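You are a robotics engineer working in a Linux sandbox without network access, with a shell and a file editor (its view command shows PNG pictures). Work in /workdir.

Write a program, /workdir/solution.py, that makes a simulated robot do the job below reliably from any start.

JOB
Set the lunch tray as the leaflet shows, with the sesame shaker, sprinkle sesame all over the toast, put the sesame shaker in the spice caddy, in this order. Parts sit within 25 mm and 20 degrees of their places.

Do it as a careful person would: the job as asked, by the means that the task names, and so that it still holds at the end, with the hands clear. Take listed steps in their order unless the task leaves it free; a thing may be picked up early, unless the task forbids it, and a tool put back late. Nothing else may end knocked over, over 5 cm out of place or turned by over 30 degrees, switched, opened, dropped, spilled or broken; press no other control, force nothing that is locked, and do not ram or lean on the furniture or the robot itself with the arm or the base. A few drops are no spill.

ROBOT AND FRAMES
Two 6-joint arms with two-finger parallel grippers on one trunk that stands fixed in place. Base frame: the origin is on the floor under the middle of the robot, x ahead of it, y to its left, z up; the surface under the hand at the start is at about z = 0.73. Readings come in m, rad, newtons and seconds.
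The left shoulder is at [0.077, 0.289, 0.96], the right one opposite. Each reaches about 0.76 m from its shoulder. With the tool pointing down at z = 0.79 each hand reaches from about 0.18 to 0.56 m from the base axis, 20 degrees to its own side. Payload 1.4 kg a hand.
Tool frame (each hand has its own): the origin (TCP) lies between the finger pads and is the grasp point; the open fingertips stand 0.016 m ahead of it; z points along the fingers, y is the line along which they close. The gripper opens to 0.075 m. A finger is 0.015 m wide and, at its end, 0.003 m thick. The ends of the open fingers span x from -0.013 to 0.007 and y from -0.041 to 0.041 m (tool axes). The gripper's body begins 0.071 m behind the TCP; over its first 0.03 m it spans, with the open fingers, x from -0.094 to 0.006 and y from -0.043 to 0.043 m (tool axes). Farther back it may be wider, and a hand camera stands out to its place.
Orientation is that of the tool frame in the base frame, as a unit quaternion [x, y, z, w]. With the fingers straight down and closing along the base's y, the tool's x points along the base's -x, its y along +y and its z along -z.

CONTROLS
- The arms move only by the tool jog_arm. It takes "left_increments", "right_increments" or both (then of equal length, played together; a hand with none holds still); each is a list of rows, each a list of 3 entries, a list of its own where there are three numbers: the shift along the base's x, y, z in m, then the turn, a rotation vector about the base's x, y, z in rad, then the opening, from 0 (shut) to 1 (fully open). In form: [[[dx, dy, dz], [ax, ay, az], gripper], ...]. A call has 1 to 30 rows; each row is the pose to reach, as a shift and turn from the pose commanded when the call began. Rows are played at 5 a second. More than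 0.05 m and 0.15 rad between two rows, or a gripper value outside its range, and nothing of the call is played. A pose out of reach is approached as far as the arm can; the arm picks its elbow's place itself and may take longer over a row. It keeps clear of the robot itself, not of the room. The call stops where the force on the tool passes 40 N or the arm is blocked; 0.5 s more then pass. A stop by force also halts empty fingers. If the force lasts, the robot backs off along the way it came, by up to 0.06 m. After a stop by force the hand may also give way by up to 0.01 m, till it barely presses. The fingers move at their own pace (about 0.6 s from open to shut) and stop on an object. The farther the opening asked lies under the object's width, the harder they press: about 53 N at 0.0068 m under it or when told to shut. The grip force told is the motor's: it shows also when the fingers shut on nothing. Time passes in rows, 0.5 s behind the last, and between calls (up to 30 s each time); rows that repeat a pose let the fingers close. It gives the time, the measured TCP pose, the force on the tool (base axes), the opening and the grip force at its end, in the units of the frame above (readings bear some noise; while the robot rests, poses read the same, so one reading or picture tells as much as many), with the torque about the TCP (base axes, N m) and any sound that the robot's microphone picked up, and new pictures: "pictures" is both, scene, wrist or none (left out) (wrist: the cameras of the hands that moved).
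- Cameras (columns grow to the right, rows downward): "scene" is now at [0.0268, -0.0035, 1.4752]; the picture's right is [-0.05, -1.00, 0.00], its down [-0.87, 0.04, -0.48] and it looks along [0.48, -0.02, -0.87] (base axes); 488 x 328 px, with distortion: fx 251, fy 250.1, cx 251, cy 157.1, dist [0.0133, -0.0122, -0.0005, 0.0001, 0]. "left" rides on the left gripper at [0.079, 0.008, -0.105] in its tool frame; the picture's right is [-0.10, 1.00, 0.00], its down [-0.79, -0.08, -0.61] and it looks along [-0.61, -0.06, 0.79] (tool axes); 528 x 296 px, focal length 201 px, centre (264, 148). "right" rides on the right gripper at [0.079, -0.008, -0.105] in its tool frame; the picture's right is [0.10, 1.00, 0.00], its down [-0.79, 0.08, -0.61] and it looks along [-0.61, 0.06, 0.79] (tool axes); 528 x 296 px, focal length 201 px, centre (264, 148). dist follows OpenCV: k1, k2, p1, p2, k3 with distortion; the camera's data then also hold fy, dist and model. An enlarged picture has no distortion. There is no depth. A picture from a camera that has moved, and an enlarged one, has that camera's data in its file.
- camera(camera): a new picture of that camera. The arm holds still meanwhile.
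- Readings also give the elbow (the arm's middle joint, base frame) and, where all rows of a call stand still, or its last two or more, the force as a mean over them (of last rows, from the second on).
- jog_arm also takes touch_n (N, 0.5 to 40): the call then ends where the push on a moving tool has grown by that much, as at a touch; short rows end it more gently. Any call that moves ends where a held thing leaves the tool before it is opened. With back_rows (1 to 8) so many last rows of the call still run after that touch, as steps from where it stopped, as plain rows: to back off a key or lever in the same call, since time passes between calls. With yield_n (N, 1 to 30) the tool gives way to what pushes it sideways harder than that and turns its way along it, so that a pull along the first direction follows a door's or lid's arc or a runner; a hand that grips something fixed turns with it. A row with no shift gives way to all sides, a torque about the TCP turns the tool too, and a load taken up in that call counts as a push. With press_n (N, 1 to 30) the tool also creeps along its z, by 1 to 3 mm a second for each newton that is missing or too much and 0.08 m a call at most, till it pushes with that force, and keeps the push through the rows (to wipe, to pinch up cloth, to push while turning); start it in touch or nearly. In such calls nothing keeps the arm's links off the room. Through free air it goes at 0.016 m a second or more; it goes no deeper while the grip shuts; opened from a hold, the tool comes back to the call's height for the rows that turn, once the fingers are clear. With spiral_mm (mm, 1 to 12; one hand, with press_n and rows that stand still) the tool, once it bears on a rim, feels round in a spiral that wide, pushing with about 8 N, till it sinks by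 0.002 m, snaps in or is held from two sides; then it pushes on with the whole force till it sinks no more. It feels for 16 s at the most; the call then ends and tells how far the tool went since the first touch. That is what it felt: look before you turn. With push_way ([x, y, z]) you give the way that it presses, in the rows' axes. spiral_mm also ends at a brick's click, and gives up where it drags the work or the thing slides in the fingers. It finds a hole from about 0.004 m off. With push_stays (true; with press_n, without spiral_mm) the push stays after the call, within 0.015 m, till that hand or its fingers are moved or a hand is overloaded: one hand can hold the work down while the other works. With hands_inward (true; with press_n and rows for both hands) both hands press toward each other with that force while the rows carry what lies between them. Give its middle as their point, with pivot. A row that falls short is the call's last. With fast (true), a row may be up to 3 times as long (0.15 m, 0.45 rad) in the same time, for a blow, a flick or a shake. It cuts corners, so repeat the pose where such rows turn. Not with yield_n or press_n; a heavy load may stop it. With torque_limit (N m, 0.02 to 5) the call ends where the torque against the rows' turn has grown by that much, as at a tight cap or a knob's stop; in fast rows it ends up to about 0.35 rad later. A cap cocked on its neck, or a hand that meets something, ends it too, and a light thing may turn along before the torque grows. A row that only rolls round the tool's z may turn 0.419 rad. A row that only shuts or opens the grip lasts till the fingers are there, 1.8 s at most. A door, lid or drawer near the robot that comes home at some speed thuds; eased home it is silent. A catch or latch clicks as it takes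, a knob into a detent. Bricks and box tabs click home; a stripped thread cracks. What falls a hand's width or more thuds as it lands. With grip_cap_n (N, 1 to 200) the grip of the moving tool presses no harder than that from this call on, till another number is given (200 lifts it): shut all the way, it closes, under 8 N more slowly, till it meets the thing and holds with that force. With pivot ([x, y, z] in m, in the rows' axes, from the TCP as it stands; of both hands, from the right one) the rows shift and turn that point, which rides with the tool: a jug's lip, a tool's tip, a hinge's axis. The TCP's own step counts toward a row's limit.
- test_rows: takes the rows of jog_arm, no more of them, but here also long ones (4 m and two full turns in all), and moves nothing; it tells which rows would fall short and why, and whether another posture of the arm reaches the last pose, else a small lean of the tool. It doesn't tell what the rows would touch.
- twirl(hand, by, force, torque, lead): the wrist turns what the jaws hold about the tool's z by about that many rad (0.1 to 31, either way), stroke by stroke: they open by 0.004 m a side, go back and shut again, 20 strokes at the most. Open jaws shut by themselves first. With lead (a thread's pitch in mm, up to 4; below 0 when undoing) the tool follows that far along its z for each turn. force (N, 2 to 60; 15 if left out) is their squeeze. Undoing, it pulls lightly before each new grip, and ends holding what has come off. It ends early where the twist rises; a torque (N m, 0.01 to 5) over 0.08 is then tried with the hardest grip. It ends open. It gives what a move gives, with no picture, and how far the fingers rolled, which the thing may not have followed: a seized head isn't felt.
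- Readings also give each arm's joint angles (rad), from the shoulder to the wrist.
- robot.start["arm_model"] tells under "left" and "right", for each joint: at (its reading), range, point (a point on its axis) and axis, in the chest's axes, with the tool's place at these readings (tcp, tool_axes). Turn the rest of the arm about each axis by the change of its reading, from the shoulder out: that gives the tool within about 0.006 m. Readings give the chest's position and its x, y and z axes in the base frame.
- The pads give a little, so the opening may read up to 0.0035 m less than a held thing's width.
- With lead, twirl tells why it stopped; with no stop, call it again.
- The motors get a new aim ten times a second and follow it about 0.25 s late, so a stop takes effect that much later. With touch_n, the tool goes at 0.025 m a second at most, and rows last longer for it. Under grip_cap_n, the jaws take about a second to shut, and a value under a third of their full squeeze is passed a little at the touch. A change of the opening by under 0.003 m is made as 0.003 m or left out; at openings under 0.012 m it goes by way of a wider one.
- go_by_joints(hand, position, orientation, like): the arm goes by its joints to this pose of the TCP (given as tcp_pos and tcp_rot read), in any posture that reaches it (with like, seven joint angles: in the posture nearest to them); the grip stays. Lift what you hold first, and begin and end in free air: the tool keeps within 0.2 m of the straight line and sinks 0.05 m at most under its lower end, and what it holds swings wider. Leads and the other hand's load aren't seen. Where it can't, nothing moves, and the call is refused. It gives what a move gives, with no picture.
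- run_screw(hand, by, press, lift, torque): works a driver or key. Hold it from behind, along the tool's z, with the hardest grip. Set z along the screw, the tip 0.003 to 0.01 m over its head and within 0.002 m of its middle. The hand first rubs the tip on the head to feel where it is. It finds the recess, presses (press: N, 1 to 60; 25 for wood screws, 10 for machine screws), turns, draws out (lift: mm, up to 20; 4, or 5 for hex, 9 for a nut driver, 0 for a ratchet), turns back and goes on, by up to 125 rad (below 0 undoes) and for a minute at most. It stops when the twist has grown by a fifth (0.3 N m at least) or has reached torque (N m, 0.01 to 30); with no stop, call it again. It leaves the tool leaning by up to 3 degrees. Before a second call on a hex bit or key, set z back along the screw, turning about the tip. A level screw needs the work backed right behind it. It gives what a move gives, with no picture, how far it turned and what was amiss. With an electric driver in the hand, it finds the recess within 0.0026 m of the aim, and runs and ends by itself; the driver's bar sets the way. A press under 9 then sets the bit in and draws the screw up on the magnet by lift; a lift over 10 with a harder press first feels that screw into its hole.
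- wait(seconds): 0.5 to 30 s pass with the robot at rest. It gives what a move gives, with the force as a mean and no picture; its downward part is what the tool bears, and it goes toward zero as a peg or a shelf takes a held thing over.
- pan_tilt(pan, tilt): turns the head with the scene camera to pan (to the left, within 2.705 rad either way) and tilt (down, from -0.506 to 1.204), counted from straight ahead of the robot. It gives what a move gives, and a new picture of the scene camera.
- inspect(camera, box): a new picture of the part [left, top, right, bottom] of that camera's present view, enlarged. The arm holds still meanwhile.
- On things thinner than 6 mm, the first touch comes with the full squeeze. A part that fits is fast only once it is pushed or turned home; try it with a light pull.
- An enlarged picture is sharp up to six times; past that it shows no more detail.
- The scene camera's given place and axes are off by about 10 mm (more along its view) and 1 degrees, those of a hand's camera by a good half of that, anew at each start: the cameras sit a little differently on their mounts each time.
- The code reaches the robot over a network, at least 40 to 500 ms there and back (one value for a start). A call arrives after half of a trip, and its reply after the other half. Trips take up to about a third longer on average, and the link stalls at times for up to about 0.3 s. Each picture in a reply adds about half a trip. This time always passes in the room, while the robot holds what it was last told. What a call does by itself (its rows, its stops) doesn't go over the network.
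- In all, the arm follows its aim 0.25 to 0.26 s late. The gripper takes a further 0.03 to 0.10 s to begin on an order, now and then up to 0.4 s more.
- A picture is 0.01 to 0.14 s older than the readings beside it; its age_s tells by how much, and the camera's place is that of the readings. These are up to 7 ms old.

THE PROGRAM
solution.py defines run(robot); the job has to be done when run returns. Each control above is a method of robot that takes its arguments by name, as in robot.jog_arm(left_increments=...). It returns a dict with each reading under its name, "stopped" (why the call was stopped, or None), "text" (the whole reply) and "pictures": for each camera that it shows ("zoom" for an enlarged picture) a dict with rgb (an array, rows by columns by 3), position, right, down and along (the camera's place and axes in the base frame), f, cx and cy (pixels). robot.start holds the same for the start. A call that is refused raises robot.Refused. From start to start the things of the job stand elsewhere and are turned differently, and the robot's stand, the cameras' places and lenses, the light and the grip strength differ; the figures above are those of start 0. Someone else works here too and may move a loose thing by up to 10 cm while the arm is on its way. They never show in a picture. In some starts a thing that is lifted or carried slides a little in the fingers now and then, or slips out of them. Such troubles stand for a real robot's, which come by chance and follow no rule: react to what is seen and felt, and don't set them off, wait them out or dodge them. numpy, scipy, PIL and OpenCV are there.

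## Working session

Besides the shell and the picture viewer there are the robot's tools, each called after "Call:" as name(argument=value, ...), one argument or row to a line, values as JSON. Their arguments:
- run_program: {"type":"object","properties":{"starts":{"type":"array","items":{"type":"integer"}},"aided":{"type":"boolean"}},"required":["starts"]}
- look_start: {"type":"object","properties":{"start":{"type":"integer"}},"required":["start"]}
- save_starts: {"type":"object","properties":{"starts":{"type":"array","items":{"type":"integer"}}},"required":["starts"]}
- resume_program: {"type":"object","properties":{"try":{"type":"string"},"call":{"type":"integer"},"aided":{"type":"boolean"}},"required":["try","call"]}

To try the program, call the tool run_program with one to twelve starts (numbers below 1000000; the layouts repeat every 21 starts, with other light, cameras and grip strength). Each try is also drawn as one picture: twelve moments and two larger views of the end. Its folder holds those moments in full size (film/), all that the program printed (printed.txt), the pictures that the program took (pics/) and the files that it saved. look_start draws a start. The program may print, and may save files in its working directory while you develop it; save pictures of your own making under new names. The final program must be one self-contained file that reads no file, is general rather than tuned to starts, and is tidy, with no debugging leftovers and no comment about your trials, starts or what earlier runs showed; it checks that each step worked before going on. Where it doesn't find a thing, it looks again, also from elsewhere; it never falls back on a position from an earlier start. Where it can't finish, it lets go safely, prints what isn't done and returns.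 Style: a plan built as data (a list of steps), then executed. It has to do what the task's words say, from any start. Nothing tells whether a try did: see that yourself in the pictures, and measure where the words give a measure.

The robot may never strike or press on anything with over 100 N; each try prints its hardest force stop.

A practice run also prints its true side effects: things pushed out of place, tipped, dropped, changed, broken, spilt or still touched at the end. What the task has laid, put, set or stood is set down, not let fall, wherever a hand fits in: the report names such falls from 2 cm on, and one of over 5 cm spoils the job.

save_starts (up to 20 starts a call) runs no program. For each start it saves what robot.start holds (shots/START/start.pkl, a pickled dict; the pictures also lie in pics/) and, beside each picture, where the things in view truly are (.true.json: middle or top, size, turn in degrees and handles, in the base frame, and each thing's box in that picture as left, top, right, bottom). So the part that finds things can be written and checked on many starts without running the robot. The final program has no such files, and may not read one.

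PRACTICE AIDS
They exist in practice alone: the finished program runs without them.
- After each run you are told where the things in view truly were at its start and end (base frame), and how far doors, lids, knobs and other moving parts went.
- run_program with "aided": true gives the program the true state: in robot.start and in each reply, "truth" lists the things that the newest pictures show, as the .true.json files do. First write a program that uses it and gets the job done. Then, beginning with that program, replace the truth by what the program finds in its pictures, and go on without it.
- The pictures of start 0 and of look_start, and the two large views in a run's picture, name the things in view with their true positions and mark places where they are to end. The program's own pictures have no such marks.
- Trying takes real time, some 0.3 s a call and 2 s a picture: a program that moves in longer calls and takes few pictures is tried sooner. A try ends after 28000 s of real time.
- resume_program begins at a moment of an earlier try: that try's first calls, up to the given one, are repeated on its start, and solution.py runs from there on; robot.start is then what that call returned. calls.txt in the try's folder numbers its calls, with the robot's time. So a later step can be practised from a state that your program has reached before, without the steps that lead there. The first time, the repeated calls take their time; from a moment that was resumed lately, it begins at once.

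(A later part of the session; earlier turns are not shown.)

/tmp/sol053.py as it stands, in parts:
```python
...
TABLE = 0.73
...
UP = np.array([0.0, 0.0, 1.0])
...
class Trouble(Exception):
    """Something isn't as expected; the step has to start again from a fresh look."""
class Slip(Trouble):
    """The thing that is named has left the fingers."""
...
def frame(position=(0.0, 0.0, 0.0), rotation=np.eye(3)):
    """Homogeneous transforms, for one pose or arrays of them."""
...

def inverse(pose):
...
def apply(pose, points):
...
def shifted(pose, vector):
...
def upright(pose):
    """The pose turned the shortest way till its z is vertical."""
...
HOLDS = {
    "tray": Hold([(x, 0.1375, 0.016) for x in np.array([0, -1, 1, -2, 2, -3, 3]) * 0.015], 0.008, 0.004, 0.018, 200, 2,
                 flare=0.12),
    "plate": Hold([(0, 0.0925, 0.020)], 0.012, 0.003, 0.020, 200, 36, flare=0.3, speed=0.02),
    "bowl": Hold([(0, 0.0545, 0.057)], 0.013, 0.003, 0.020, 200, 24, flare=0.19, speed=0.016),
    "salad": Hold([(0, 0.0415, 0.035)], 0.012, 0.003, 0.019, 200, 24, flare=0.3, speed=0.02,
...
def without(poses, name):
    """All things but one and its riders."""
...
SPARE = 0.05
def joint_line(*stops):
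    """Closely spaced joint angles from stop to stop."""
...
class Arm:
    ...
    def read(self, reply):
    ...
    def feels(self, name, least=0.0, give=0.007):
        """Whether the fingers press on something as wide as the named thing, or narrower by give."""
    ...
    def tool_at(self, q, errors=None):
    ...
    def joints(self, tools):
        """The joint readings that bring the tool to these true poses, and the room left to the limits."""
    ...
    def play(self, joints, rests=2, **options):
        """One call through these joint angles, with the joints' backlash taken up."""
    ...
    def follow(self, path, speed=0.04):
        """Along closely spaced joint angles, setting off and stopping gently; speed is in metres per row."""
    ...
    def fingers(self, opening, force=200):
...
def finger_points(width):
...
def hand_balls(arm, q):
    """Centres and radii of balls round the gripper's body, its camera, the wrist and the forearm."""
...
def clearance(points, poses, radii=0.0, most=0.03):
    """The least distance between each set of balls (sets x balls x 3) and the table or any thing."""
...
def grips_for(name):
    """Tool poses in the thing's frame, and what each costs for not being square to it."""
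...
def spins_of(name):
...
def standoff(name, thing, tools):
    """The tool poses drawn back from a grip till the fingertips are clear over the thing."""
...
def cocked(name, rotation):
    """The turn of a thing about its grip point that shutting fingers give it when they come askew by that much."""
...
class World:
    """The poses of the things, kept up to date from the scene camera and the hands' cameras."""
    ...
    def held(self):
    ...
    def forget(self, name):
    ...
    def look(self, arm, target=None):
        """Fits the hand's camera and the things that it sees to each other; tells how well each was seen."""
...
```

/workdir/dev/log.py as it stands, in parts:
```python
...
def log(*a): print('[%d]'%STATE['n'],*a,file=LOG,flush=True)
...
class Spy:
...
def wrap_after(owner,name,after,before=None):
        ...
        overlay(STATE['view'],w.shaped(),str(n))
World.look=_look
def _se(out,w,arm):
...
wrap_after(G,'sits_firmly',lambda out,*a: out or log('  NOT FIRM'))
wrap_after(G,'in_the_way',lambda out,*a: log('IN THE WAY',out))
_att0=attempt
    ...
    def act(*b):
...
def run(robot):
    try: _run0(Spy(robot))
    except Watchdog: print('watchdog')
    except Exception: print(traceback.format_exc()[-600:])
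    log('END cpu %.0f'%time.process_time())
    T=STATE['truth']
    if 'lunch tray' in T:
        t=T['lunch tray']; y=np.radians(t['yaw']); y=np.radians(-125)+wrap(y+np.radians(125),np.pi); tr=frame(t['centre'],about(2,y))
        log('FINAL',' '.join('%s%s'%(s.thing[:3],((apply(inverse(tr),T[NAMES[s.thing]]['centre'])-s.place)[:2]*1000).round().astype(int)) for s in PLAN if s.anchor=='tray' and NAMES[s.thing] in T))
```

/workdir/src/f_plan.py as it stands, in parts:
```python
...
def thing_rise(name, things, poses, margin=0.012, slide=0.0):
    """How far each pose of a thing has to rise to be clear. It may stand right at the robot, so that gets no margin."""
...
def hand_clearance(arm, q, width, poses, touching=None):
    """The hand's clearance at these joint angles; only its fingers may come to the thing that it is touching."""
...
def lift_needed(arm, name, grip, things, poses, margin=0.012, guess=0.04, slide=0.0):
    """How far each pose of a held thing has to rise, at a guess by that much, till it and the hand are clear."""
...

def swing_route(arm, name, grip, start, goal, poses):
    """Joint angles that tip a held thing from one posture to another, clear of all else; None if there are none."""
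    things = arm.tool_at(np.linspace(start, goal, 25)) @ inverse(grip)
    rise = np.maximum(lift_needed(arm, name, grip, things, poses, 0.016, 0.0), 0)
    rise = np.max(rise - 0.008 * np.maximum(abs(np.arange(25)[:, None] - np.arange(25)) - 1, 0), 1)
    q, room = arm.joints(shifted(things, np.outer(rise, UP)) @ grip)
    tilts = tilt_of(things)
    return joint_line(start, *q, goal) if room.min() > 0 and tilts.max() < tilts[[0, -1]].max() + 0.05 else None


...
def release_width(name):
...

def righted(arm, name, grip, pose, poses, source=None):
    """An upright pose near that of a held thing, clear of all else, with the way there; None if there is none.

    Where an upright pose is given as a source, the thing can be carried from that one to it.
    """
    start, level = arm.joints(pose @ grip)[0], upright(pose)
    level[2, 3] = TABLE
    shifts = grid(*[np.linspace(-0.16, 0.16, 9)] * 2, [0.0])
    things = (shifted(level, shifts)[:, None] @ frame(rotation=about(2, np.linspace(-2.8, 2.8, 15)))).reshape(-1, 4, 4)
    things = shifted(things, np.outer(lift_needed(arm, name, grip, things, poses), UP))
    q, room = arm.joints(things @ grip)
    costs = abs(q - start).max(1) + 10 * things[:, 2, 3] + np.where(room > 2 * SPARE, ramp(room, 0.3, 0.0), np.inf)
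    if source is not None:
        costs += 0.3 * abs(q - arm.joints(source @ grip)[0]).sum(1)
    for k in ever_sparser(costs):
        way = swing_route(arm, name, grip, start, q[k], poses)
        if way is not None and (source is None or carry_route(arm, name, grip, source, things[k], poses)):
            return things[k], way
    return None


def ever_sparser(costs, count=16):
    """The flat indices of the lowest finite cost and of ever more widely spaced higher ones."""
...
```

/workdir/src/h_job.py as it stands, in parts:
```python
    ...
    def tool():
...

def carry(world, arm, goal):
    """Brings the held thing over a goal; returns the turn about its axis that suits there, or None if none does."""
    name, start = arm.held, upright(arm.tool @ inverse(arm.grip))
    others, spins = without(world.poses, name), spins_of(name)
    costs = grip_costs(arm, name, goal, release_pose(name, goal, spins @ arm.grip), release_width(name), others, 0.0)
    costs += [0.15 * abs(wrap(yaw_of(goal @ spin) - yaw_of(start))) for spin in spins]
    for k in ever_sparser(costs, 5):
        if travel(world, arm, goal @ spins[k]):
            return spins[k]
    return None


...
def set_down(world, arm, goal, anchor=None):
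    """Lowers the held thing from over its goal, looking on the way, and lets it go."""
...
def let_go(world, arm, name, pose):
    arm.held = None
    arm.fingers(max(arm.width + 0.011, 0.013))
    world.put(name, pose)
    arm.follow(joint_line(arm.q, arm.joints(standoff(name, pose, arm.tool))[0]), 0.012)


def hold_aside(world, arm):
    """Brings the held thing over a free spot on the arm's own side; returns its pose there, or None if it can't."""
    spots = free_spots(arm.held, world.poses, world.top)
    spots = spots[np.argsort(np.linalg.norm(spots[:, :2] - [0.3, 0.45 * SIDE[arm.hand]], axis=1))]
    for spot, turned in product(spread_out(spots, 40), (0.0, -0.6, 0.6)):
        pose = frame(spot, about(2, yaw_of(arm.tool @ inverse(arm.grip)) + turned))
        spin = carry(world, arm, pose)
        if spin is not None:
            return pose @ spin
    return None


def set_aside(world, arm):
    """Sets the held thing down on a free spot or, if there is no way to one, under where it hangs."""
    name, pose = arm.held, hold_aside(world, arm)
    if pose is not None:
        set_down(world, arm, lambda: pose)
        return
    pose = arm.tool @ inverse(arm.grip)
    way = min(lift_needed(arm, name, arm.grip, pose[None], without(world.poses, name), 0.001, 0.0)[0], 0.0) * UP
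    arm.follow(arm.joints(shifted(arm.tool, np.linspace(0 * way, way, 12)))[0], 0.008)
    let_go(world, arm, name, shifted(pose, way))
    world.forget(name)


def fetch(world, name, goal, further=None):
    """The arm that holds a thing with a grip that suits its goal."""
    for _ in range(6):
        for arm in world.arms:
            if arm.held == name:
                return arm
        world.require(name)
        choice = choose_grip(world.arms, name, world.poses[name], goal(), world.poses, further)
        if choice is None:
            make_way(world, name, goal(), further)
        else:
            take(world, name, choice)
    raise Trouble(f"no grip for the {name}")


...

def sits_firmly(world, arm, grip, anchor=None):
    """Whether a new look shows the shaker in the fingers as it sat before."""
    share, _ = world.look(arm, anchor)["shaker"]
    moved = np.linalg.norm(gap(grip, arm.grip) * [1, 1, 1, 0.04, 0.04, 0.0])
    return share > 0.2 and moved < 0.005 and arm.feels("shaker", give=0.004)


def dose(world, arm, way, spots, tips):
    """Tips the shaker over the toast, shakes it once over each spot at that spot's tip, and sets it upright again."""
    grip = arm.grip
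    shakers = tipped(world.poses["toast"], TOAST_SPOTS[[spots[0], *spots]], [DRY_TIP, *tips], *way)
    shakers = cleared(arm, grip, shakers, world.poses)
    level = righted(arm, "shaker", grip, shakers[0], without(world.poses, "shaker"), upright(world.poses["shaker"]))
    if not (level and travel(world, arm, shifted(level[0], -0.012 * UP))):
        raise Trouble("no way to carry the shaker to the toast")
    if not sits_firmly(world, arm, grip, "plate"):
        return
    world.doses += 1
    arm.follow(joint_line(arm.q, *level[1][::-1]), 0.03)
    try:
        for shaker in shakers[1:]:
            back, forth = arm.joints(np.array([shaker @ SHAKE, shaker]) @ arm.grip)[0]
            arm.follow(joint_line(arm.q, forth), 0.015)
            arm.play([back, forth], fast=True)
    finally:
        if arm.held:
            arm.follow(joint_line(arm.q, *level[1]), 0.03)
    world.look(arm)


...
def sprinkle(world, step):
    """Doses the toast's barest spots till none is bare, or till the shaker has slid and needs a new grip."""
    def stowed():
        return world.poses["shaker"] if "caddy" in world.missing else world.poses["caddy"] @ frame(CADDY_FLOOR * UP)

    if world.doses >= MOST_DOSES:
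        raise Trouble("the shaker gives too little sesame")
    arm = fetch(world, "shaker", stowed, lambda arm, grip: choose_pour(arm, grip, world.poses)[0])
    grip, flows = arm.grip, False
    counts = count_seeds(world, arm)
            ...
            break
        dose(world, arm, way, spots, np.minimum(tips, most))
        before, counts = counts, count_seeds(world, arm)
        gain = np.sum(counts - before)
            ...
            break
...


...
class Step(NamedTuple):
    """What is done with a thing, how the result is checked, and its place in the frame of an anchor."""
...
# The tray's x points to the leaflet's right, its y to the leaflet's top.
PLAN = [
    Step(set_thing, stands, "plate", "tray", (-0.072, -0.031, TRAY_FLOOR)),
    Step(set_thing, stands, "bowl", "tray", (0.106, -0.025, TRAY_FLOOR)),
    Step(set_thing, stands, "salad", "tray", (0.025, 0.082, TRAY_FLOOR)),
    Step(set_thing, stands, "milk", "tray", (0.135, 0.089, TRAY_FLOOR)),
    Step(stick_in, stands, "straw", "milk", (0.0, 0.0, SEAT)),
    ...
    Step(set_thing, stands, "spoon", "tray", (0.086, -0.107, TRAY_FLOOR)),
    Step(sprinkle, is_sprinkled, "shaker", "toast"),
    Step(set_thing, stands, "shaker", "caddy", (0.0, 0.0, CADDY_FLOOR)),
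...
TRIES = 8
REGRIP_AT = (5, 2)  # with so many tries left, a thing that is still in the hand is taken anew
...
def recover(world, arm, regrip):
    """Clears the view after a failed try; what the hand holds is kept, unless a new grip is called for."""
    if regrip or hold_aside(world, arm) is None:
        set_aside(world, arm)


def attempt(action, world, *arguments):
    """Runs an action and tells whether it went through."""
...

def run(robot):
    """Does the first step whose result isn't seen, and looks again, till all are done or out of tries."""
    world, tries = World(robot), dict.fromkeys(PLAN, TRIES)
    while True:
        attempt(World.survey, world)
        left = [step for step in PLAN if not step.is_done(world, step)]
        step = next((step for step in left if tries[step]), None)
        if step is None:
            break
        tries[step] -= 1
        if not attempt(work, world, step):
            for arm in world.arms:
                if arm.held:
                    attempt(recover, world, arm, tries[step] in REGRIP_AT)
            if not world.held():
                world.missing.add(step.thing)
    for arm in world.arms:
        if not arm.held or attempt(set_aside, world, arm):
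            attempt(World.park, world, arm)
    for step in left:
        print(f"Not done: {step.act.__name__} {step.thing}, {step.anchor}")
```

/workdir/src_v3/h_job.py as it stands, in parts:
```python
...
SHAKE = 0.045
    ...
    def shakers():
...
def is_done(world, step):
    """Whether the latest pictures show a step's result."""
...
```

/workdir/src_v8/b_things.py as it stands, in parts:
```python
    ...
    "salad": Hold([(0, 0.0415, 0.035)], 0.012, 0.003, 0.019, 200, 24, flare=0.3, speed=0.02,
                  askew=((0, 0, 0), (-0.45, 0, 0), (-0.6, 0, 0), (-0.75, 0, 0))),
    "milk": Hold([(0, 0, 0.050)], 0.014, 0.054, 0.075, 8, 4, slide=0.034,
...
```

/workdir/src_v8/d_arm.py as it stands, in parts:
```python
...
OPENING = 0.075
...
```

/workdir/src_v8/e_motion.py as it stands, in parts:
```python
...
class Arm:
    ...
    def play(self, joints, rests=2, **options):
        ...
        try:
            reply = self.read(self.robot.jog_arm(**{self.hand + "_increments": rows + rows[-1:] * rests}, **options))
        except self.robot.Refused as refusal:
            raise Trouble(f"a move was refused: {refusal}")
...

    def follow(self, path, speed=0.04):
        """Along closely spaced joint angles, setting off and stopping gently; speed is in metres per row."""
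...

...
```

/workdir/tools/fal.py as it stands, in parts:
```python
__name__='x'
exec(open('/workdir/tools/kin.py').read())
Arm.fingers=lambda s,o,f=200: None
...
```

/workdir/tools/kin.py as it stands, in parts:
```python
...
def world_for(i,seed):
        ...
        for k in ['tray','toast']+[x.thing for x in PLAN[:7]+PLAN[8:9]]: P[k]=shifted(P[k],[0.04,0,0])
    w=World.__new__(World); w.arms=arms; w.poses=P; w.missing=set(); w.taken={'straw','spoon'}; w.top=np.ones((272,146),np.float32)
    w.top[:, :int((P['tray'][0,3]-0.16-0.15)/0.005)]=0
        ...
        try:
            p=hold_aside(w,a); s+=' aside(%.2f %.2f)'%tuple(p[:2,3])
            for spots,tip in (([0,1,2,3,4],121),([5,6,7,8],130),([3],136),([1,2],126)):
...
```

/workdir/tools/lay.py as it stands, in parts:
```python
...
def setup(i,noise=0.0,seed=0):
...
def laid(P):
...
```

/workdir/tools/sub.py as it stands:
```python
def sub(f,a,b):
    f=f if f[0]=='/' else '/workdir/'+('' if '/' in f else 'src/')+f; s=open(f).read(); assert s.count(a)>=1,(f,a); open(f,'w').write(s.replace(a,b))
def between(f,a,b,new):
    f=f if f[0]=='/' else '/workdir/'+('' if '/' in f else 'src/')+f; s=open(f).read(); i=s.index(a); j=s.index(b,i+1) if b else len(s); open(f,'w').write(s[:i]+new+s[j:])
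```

```bash
cd /workdir; python3 - <<'E'
exec(open('tools/sub.py').read())
# all spins for real goals
sub('h_job.py','def carry(world, arm, goal):','def carry(world, arm, goal, tries=None):')
sub('h_job.py','for k in ever_sparser(costs, 5):','for k in np.argsort(costs)[:np.isfinite(costs).sum()][:tries]:')
sub('h_job.py','spin = carry(world, arm, pose)\n        if spin is not None:\n            return pose @ spin','spin = carry(world, arm, pose, tries=4)\n        if spin is not None:\n            return pose @ spin')
# loose things
between('d_arm.py','        try:\n            reply = self.read(self.robot.jog_arm','    def follow(','''        firm = self.held and self.feels(self.held)
        try:
            reply = self.read(self.robot.jog_arm(**{self.hand + "_increments": rows + rows[-1:] * rests}, **options))
        except self.robot.Refused as refusal:
            raise Trouble(f"a move was refused: {refusal}")
        if self.held and ("left the tool" in reply["text"] or not self.feels(self.held, give=OPENING)):
            name, self.held = self.held, None
            raise Slip(name)
        if firm and not self.feels(self.held):
            self.grip = shifted(self.grip, HOLDS[self.held].slide * UP)
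            raise Trouble(f"the {self.held} has slid till it hangs loosely")
        if "out of reach" in reply["text"] or reply["stopped"] and not options.keys() & {"grip_cap_n", "touch_n"}:
            raise Trouble(f"the {self.hand} arm was stopped: {reply['stopped'] or 'out of reach'}")
        return reply

''')
between('h_job.py','def set_aside(','def fetch(','''def set_aside(world, arm):
    """Sets the held thing down on a free spot; by touch if it hangs loosely or there is no way to such a spot."""
    pose = hold_aside(world, arm)
    if pose is not None and arm.feels(arm.held):
        set_down(world, arm, lambda: pose)
    else:
        lower_by_touch(world, arm)


def lower_by_touch(world, arm):
    """Lowers the held thing as it hangs till it bears on something, and lets it go; it has to be found anew."""
    name, others = arm.held, without(world.poses, arm.held)
    depth = 0.05 * (not arm.feels(name)) - thing_rise(name, (arm.tool @ inverse(arm.grip))[None], others, 0.0)[0]
    q = arm.joints(shifted(arm.tool, -np.outer(np.linspace(0, max(depth, 0), 25), UP)))[0]
    arm.play([arm.q, *q[np.logical_and.accumulate(hand_clearance(arm, q, arm.width, others) > 0.002)]], touch_n=10)
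    let_go(world, arm, name, arm.tool @ inverse(arm.grip))
    world.forget(name)


''')
sub('h_job.py','arm.fingers(max(arm.width + 0.011, 0.013))','arm.fingers(max(arm.width + 0.011, release_width(name)))')
sub('h_job.py','    if regrip or hold_aside(world, arm) is None:','    if regrip or not arm.feels(arm.held) or hold_aside(world, arm) is None:')
# swing margins
sub('f_plan.py','''def swing_route(arm, name, grip, start, goal, poses):''','''def swing_lift(arm, name, grip, things, poses, slide, *options):
    """How far the poses of a thing that is being tipped have to rise, even if it slides that far toward its foot."""
    return np.maximum(lift_needed(arm, name, grip, things, poses, *options),
                      thing_rise(name, things @ frame(-slide * UP), poses, 0.004))


def swing_route(arm, name, grip, start, goal, poses, slide):''')
sub('f_plan.py','np.maximum(lift_needed(arm, name, grip, things, poses, 0.016, 0.0), 0)','np.maximum(swing_lift(arm, name, grip, things, poses, slide, 0.016, 0.0), 0)')
sub('f_plan.py','def righted(arm, name, grip, pose, poses, source=None):','def righted(arm, name, grip, pose, poses, source=None, slide=0.0):')
sub('f_plan.py','np.outer(lift_needed(arm, name, grip, things, poses), UP))\n    q, room','np.outer(swing_lift(arm, name, grip, things, poses, slide), UP))\n    q, room')
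sub('f_plan.py','way = swing_route(arm, name, grip, start, q[k], poses)','way = swing_route(arm, name, grip, start, q[k], poses, slide)')
sub('h_job.py','''    level = righted(arm, "shaker", grip, shakers[0], without(world.poses, "shaker"), upright(world.poses["shaker"]))
''','''    level = righted(arm, "shaker", grip, shakers[0], without(world.poses, "shaker"), upright(world.poses["shaker"]),
                    HOLDS["shaker"].slide)
''')
# priming shakes
sub('h_job.py','''        dose(world, arm, way, spots, np.minimum(tips, most))
''','''        dose(world, arm, way, np.r_[np.resize(spots[::-1], 2), spots], np.minimum(np.r_[tip + SETTLING, tips], most))
''')
sub('h_job.py','''

def sits_firmly''','''SETTLING = np.radians([-5.0, -2.6])  # a dose's first shakes bring the most, so they come at smaller tips


def sits_firmly''')
sub('tools/kin.py',"World.look=_look","World.look=_look; sits_firmly=lambda *a: True")
sub('tools/kin.py',"w.missing=set();","w.missing=set(); w.doses=0;")
sub('tools/kin.py',"p=hold_aside(w,a); s+=' aside","p=hold_aside(w,a); assert p is not None; s+=' aside")
E
sed -n '/^TIP_PER_SEED/,/^def sits/p' src/h_job.py; tools/build.sh dev/log.py; bash /tmp/kk.sh
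```

```text
TIP_PER_SEED = np.radians(1 / 35)  # seeds come out only down to a level, so the shaker is tipped ever farther


def sits_firmly(world, arm, grip, anchor=None):
2309 solution.py
Traceback (most recent call last):
  File "/workdir/tools/kin.py", line 38, in <module>
    try: dose(w,a,way,np.array(spots),np.minimum(tips,most)); s+=' ok%.0f'%np.degrees(most)
         ~~~~^^^^^^^^^^^^^^^^^^^^^^^^^^^^^^^^^^^^^^^^^^^^^^^
  File "/workdir/src/h_job.py", line 336, in dose
    if not sits_firmly(world, arm, grip, "plate"):
           ~~~~~~~~~~~^^^^^^^^^^^^^^^^^^^^^^^^^^^
  File "/workdir/src/h_job.py", line 323, in sits_firmly
    share, _ = world.look(arm, anchor)["shaker"]
               ~~~~~~~~~~~~~~~~~~~~~~~^^^^^^^^^^
TypeError: 'NoneType' object is not subscriptable
Traceback (most recent call last):
  File "/workdir/tools/kin.py", line 38, in <module>
    try: dose(w,a,way,np.array(spots),np.minimum(tips,most)); s+=' ok%.0f'%np.degrees(most)
         ~~~~^^^^^^^^^^^^^^^^^^^^^^^^^^^^^^^^^^^^^^^^^^^^^^^
  File "/workdir/src/h_job.py", line 336, in dose
    if not sits_firmly(world, arm, grip, "plate"):
           ~~~~~~~~~~~^^^^^^^^^^^^^^^^^^^^^^^^^^^
  File "/workdir/src/h_job.py", line 323, in sits_firmly
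    share, _ = world.look(arm, anchor)["shaker"]
               ~~~~~~~~~~~~~~~~~~~~~~~^^^^^^^^^^
TypeError: 'NoneType' object is not subscriptableTraceback (most recent call last):
  File "<stdin>", line 7, in <module>
  File "<string>", line 4, in between
ValueError: substring not found
```

```bash
cd /workdir; python3 - <<'E'
exec(open('tools/sub.py').read())
between('e_motion.py','        try:\n            reply = self.read(self.robot.jog_arm','    def follow(','''        firm = self.held and self.feels(self.held)
        try:
            reply = self.read(self.robot.jog_arm(**{self.hand + "_increments": rows + rows[-1:] * rests}, **options))
        except self.robot.Refused as refusal:
            raise Trouble(f"a move was refused: {refusal}")
        if self.held and ("left the tool" in reply["text"] or not self.feels(self.held, give=OPENING)):
            name, self.held = self.held, None
            raise Slip(name)
        if firm and not self.feels(self.held):
            self.grip = shifted(self.grip, HOLDS[self.held].slide * UP)
            raise Trouble(f"the {self.held} has slid till it hangs loosely")
        if "out of reach" in reply["text"] or reply["stopped"] and not options.keys() & {"grip_cap_n", "touch_n"}:
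            raise Trouble(f"the {self.hand} arm was stopped: {reply['stopped'] or 'out of reach'}")
        return reply

''')
between('h_job.py','def set_aside(','def fetch(','''def set_aside(world, arm):
    """Sets the held thing down on a free spot; by touch if it hangs loosely or there is no way to such a spot."""
    pose = hold_aside(world, arm)
    if pose is not None and arm.feels(arm.held):
        set_down(world, arm, lambda: pose)
    else:
        lower_by_touch(world, arm)


def lower_by_touch(world, arm):
    """Lowers the held thing as it hangs till it bears on something, and lets it go; it has to be found anew."""
    name, others = arm.held, without(world.poses, arm.held)
    depth = 0.05 * (not arm.feels(name)) - thing_rise(name, (arm.tool @ inverse(arm.grip))[None], others, 0.0)[0]
    q = arm.joints(shifted(arm.tool, -np.outer(np.linspace(0, max(depth, 0), 25), UP)))[0]
    arm.play([arm.q, *q[np.logical_and.accumulate(hand_clearance(arm, q, arm.width, others) > 0.002)]], touch_n=10)
    let_go(world, arm, name, arm.tool @ inverse(arm.grip))
    world.forget(name)


''')
sub('h_job.py','arm.fingers(max(arm.width + 0.011, 0.013))','arm.fingers(max(arm.width + 0.011, release_width(name)))')
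sub('h_job.py','    if regrip or hold_aside(world, arm) is None:','    if regrip or not arm.feels(arm.held) or hold_aside(world, arm) is None:')
# swing margins
sub('f_plan.py','''def swing_route(arm, name, grip, start, goal, poses):''','''def swing_lift(arm, name, grip, things, poses, slide, *options):
    """How far the poses of a thing that is being tipped have to rise, even if it slides that far toward its foot."""
    return np.maximum(lift_needed(arm, name, grip, things, poses, *options),
                      thing_rise(name, things @ frame(-slide * UP), poses, 0.004))


def swing_route(arm, name, grip, start, goal, poses, slide):''')
sub('f_plan.py','np.maximum(lift_needed(arm, name, grip, things, poses, 0.016, 0.0), 0)','np.maximum(swing_lift(arm, name, grip, things, poses, slide, 0.016, 0.0), 0)')
sub('f_plan.py','def righted(arm, name, grip, pose, poses, source=None):','def righted(arm, name, grip, pose, poses, source=None, slide=0.0):')
sub('f_plan.py','np.outer(lift_needed(arm, name, grip, things, poses), UP))\n    q, room','np.outer(swing_lift(arm, name, grip, things, poses, slide), UP))\n    q, room')
sub('f_plan.py','way = swing_route(arm, name, grip, start, q[k], poses)','way = swing_route(arm, name, grip, start, q[k], poses, slide)')
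sub('h_job.py','''    level = righted(arm, "shaker", grip, shakers[0], without(world.poses, "shaker"), upright(world.poses["shaker"]))
''','''    level = righted(arm, "shaker", grip, shakers[0], without(world.poses, "shaker"), upright(world.poses["shaker"]),
                    HOLDS["shaker"].slide)
''')
# priming shakes
sub('h_job.py','''        dose(world, arm, way, spots, np.minimum(tips, most))
''','''        dose(world, arm, way, np.r_[np.resize(spots[::-1], 2), spots], np.minimum(np.r_[tip + SETTLING, tips], most))
''')
sub('h_job.py','''

def sits_firmly''','''SETTLING = np.radians([-5.0, -2.6])  # a dose's first shakes bring the most, so they come at smaller tips


def sits_firmly''')
sub('tools/kin.py',"World.look=_look","World.look=_look; sits_firmly=lambda *a: True")
sub('tools/kin.py',"w.missing=set();","w.missing=set(); w.doses=0;")
sub('tools/kin.py',"p=hold_aside(w,a); s+=' aside","p=hold_aside(w,a); assert p is not None; s+=' aside")
E
sed -n '/^TIP_PER_SEED/,/^def sits/p' src/h_job.py; tools/build.sh dev/log.py; bash /tmp/kk.sh
```

```text
TIP_PER_SEED = np.radians(1 / 35)  # seeds come out only down to a level, so the shaker is tipped ever farther
SETTLING = np.radians([-5.0, -2.6])  # a dose's first shakes bring the most, so they come at smaller tips


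def sits_firmly(world, arm, grip, anchor=None):
2327 solution.py
0  |l56 (0.30 0.44) ok126 ok134 ok136 ok127 cad |l52 (0.30 0.44) ok126 ok134 ok135 ok127 NOCAD
1  |l56 (0.30 0.44) ok126 ok134 ok136 ok127 cad |l52 (0.30 0.44) ok126 ok134 ok133 ok127 cad
2  |l56 (0.30 0.44) ok126 ok134 ok136 ok127 cad |l52 (0.30 0.44) ok126 ok134 ok136 ok127 cad
3  |l52 (0.30 0.44) ok126 ok134 ok136 ok127 cad |l52 (0.30 0.44) ok126 ok134 ok136 ok127 cad
4  |l56 (0.30 0.44) ok126 ok134 ok134 ok127 cad |l52 (0.30 0.44) ok126 ok134 ok135 ok127 cad
5  |l56 (0.30 0.44) ok126 ok134 ok136 ok127 cad |l56 (0.30 0.44) ok126 ok134 ok136 ok127 cad
6  |l56 (0.36 0.44) ok126 ok134 ok134 ok127 cad |l56 (0.36 0.44) ok126 ok134 ok134 ok127 cad
7  |l56 (0.30 0.44) ok126 ok134 ok135 ok127 cad |l52 (0.30 0.44) ok126 ok134 ok134 ok127 cad
8  |l56 (0.30 0.44) ok126 ok134 ok136 ok127 cad |l56 (0.30 0.44) ok126 ok134 ok136 ok127 cad
9  relay |l52 (0.30 0.44) ok126 ok134 ok136 ok127 cad |l52 (0.30 0.44) ok126 ok134 ok136 ok127 cad
10  |l56 (0.30 0.44) ok126 ok134 ok135 ok127 cad |l56 (0.30 0.44) ok126 ok134 ok133 ok127 cad
11  |l52 (0.30 0.44) ok126 ok134 ok136 ok127 cad |l52 (0.30 0.44) ok126 ok134 ok136 ok127 cad
12  |l56 (0.36 0.44) ok126 ok134 ok134 ok127 cad |l52 (0.36 0.44) ok126 ok134 ok136 ok127 cad
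13  |l56 (0.30 0.44) ok126 ok134 ok136 ok127 cad |l52 (0.30 0.44) ok126 ok134 ok135 ok127 cad
14  |l47 (0.32 0.44) ok126 ok134 ok136 ok127 cad |l52 (0.32 0.44) ok126 ok134 ok136 ok127 cad
15  |l56 (0.30 0.44) ok126 ok134 ok136 ok127 cad |l52 (0.30 0.44) ok126 ok134 ok136 ok127 cad
16  |l56 (0.36 0.44) ok126 ok132 ok132 ok127 cad |l52 (0.36 0.44) ok126 ok134 ok136 ok127 cad
17  |l56 (0.32 0.44) ok126 ok133 ok133 ok127 cad |l52 (0.32 0.44) ok126 ok134 ok136 ok127 cad
18  |l56 (0.32 0.44) ok126 ok134 ok135 ok127 cad |l52 (0.32 0.44) ok126 ok134 ok134 ok127 cad
19  |l56 (0.30 0.44) ok126 ok134 ok136 ok127 cad |l56 (0.30 0.44) ok126 ok134 ok136 ok127 cad
```

```bash
cd /workdir; python3 - <<'E'
exec(open('tools/sub.py').read())
between('h_job.py','    world.doses += 1\n','    world.look(arm)\n','''    world.doses += 1
    righting = level[1]
    try:
        arm.follow(joint_line(arm.q, *righting[::-1]), 0.03)
        for shaker in shakers[1:]:
            back, forth = arm.joints(np.array([shaker @ SHAKE, shaker]) @ grip)[0]
            arm.follow(joint_line(arm.q, forth), 0.015)
            arm.play([back, forth], fast=True)
    finally:
        if arm.held:
            arm.follow(joint_line(arm.q, *righting[np.argmin(abs(righting - arm.q).sum(1)):]), 0.03)
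''')
sub('h_job.py','np.array([shaker @ SHAKE, shaker]) @ grip)','np.array([shaker @ SHAKE, shaker]) @ arm.grip)')
E
cat > /tmp/l3.py <<'E'
exec(open('/workdir/tools/lay.py').read())
P,arms=setup(6,1.0,6)
for st in PLAN[:2]: P[st.thing]=P['tray']@frame(st.place)
P['toast']=P['plate']
name='salad'; s0=P['salad']; arm=setup(6,1.0,1)[1][1]
grips,costs=grips_for(name); spins=spins_of(name)
for dx in (0,0.01,0.02,0.03):
  start=shifted(s0,[dx,0,0]); standing={k:v for k,v in P.items() if k!=name}
  for a in (-.6,-.75,-.9,-1.05):
    cock=spins@cocked(name,(a,0,0))@inverse(spins); tools=(start@(cock@spins)[:,None]@grips).reshape(-1,4,4)
    q,room=arm.joints(tools); q2,room2=arm.joints(standoff(name,start,tools)); r=np.minimum(room,room2); ok=r>SPARE
    k=np.argmax(r)
    fr=hand_clearance(arm,q[ok],0.019,dict(standing,salad=start),name) if ok.any() else np.zeros(1)
    print(dx,a,'best room %.2f %.2f'%(room[k],room2[k]),'n',ok.sum(),'free max %.4f'%fr.max(),q[k].round(2),flush=True)
E
python3 /tmp/l3.py
```

```text
0 -0.6 best room 0.28 0.73 n 50 free max 0.0053 [ 0.13  1.42  0.91 -0.39  1.19 -1.13]
0 -0.75 best room 0.35 0.80 n 72 free max 0.0100 [ 0.14  1.42  0.99 -0.55  1.92  1.27]
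0 -0.9 best room 0.43 0.55 n 92 free max -0.0008 [ 0.15  1.4   1.05 -0.54  1.31 -1.5 ]
0 -1.05 best room 0.38 0.33 n 100 free max -0.0152 [ 0.09  1.48  1.03 -0.71  1.17 -1.66]
0.01 -0.6 best room 0.17 0.63 n 24 free max 0.0058 [ 0.13  1.48  0.79 -0.32  1.19 -1.13]
0.01 -0.75 best room 0.25 0.81 n 59 free max 0.0066 [ 0.14  1.47  0.88 -0.49  1.92  1.27]
0.01 -0.9 best room 0.32 0.52 n 81 free max -0.0008 [ 0.16  1.44  0.95 -0.51  1.93  1.55]
0.01 -1.05 best room 0.31 0.31 n 83 free max -0.0143 [ 0.16  1.53  0.94 -0.69  1.45 -1.63]
0.02 -0.6 best room 0.06 0.53 n 4 free max -0.0184 [ 0.13  1.55  0.62 -0.23  1.18 -1.13]
0.02 -0.75 best room 0.14 0.74 n 37 free max 0.0016 [ 0.14  1.53  0.74 -0.42  1.91  1.27]
0.02 -0.9 best room 0.22 0.52 n 55 free max -0.0022 [ 0.16  1.5   0.84 -0.45  1.93  1.55]
0.02 -1.05 best room 0.23 0.27 n 52 free max -0.0143 [ 0.14  1.56  0.86 -0.65  1.32 -1.52]
0.03 -0.6 best room -0.05 0.43 n 0 free max 0.0000 [ 0.12  1.74  0.24 -0.03  1.18 -1.13]
0.03 -0.75 best room 0.03 0.64 n 0 free max 0.0000 [ 0.14  1.62  0.56 -0.32  1.91  1.27]
0.03 -0.9 best room 0.11 0.52 n 27 free max -0.0013 [ 0.15  1.56  0.69 -0.37  1.92  1.55]
0.03 -1.05 best room 0.13 0.31 n 20 free max -0.0174 [ 0.14  1.62  0.72 -0.57  1.31 -1.52]
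```

```bash
cd /workdir; cat > /tmp/l3.py <<'E'
exec(open('/workdir/tools/lay.py').read())
P,arms=setup(6,1.0,6)
for st in PLAN[:2]: P[st.thing]=P['tray']@frame(st.place)
P['toast']=P['plate']
name='salad'; s0=P['salad']; arm=setup(6,1.0,1)[1][1]
grips,costs=grips_for(name); spins=spins_of(name)
for dx in (0,0.02):
  start=shifted(s0,[dx,0,0]); standing={k:v for k,v in P.items() if k!=name}
  for a in (-.6,-.68,-.75,-.82,-.9):
    cock=spins@cocked(name,(a,0,0))@inverse(spins); tools=(start@(cock@spins)[:,None]@grips).reshape(-1,4,4)
    q,room=arm.joints(tools); q2,room2=arm.joints(standoff(name,start,tools)); r=np.minimum(room,room2); ok=r>SPARE
    fr=hand_clearance(arm,q[ok],0.019,dict(standing,salad=start),name); k=np.argmax(fr); qq=q[ok][k][None]
    c,rad=hand_balls(arm,qq); per={n:round(float(clearance(c,{n:p},rad)[0]),4) for n,p in dict(standing,salad=start).items()}
    tb=(c[0,:,2]-rad-TABLE); 
    print(dx,a,'free %.4f'%fr.max(),'table ball',np.argmin(tb),'%.4f'%tb.min(),{n:v for n,v in per.items() if v<tb.min()-1e-4},'fingers %.4f'%clearance(apply(arm.tool_at(qq),finger_points(0.019)),standing)[0],flush=True)
E
python3 /tmp/l3.py
```

```text
0 -0.6 free 0.0053 table ball 14 0.0138 {'spoon': 0.0058, 'straw': 0.0087, 'rest': 0.0088, 'holder': 0.0091} fingers 0.0053
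0 -0.68 free 0.0029 table ball 11 0.0365 {'tray': 0.03, 'plate': 0.03, 'bowl': 0.03, 'milk': 0.03, 'mandarin': 0.03, 'jelly': 0.03, 'spoon': 0.0165, 'straw': 0.0029, 'shaker': 0.03, 'caddy': 0.03, 'robot': 0.03, 'toast': 0.03, 'rest': 0.0195, 'holder': 0.0122, 'leaflet': 0.03, 'salad': 0.03} fingers 0.0154
0 -0.75 free 0.0100 table ball 3 0.0330 {'tray': 0.03, 'plate': 0.03, 'bowl': 0.03, 'milk': 0.03, 'mandarin': 0.03, 'jelly': 0.03, 'spoon': 0.013, 'straw': 0.0123, 'shaker': 0.03, 'caddy': 0.03, 'robot': 0.03, 'toast': 0.03, 'rest': 0.016, 'holder': 0.0147, 'leaflet': 0.0173, 'salad': 0.03} fingers 0.0100
0 -0.82 free 0.0068 table ball 0 0.0268 {'milk': 0.013, 'spoon': 0.0068, 'straw': 0.0142, 'rest': 0.0098, 'holder': 0.0143, 'leaflet': 0.0079} fingers 0.0078
0 -0.9 free -0.0008 table ball 0 0.0192 {'milk': 0.0042, 'spoon': -0.0008, 'straw': 0.0107, 'rest': 0.0022, 'holder': 0.0086, 'leaflet': 0.0107} fingers 0.0036
0.02 -0.6 free -0.0184 table ball 14 0.0069 {'spoon': 0.0004, 'straw': -0.0184, 'rest': 0.0017} fingers 0.0025
0.02 -0.68 free -0.0016 table ball 14 0.0218 {'milk': 0.0214, 'spoon': 0.0044, 'straw': -0.0016, 'rest': 0.0074, 'holder': 0.0122} fingers 0.0098
0.02 -0.75 free 0.0016 table ball 11 0.0270 {'milk': 0.0256, 'spoon': 0.007, 'straw': 0.0016, 'rest': 0.01, 'holder': 0.0098} fingers 0.0132
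0.02 -0.82 free -0.0003 table ball 11 0.0212 {'milk': 0.0109, 'spoon': 0.0012, 'straw': -0.0003, 'rest': 0.0042, 'holder': 0.0028} fingers 0.0093
0.02 -0.9 free -0.0022 table ball 11 0.0192 {'milk': -0.0014, 'spoon': -0.0008, 'straw': -0.0022, 'rest': 0.0022, 'holder': -0.0009} fingers 0.0036
```

```bash
cd /workdir; python3 - <<'E'
exec(open('tools/sub.py').read())
sub('b_things.py','askew=((0, 0, 0), (-0.45, 0, 0), (-0.6, 0, 0), (-0.75, 0, 0))','askew=tuple((-lean, 0, 0) for lean in (0.0, 0.45, 0.6, 0.68, 0.75, 0.82))')
sub('h_job.py','PLAN = [\n','LEAFLET = [\n')
sub('h_job.py','''    Step(sprinkle, is_sprinkled, "shaker", "toast"),''',''']
# The leaflet is gone through twice: what had no room in its turn may have some once the rest is laid.
PLAN = 2 * LEAFLET + [
    Step(sprinkle, is_sprinkled, "shaker", "toast"),''')
between('h_job.py','def run(robot):',None,'''def run(robot):
    """Does the first step whose result isn't seen, and looks again, till all are done or out of tries."""
    world, tries = World(robot), [TRIES] * len(PLAN)
    while True:
        attempt(World.survey, world)
        left = [k for k, step in enumerate(PLAN) if not step.is_done(world, step)]
        k = next((k for k in left if tries[k]), None)
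        if k is None:
            break
        tries[k] -= 1
        if not attempt(work, world, PLAN[k]):
            for arm in world.arms:
                if arm.held:
                    attempt(recover, world, arm, tries[k] in REGRIP_AT)
            if not world.held():
                world.missing.add(PLAN[k].thing)
    for arm in world.arms:
        if not arm.held or attempt(set_aside, world, arm):
            attempt(World.park, world, arm)
    for step in dict.fromkeys(PLAN[k] for k in left):
        print(f"Not done: {step.act.__name__} {step.thing}, {step.anchor}")
''')
sub('dev/log.py',"for s in PLAN if s.anchor","for s in LEAFLET if s.anchor")
sub('dev/log.py',"wrap_after(G,'in_the_way'","wrap_after(G,'lower_by_touch',None,lambda w,arm: log('BY TOUCH',arm.held,'width %.4f'%arm.width,arm.tool[:3,3]*1000))\nwrap_after(G,'let_go',None,lambda w,arm,name,pose: log('  let go',name,arm.tool[:3,3]*1000,'F',STATE[arm.hand]))\nwrap_after(G,'in_the_way'")
E
tools/build.sh dev/log.py; cp -r src src_v9
```

```text
2333 solution.py
```

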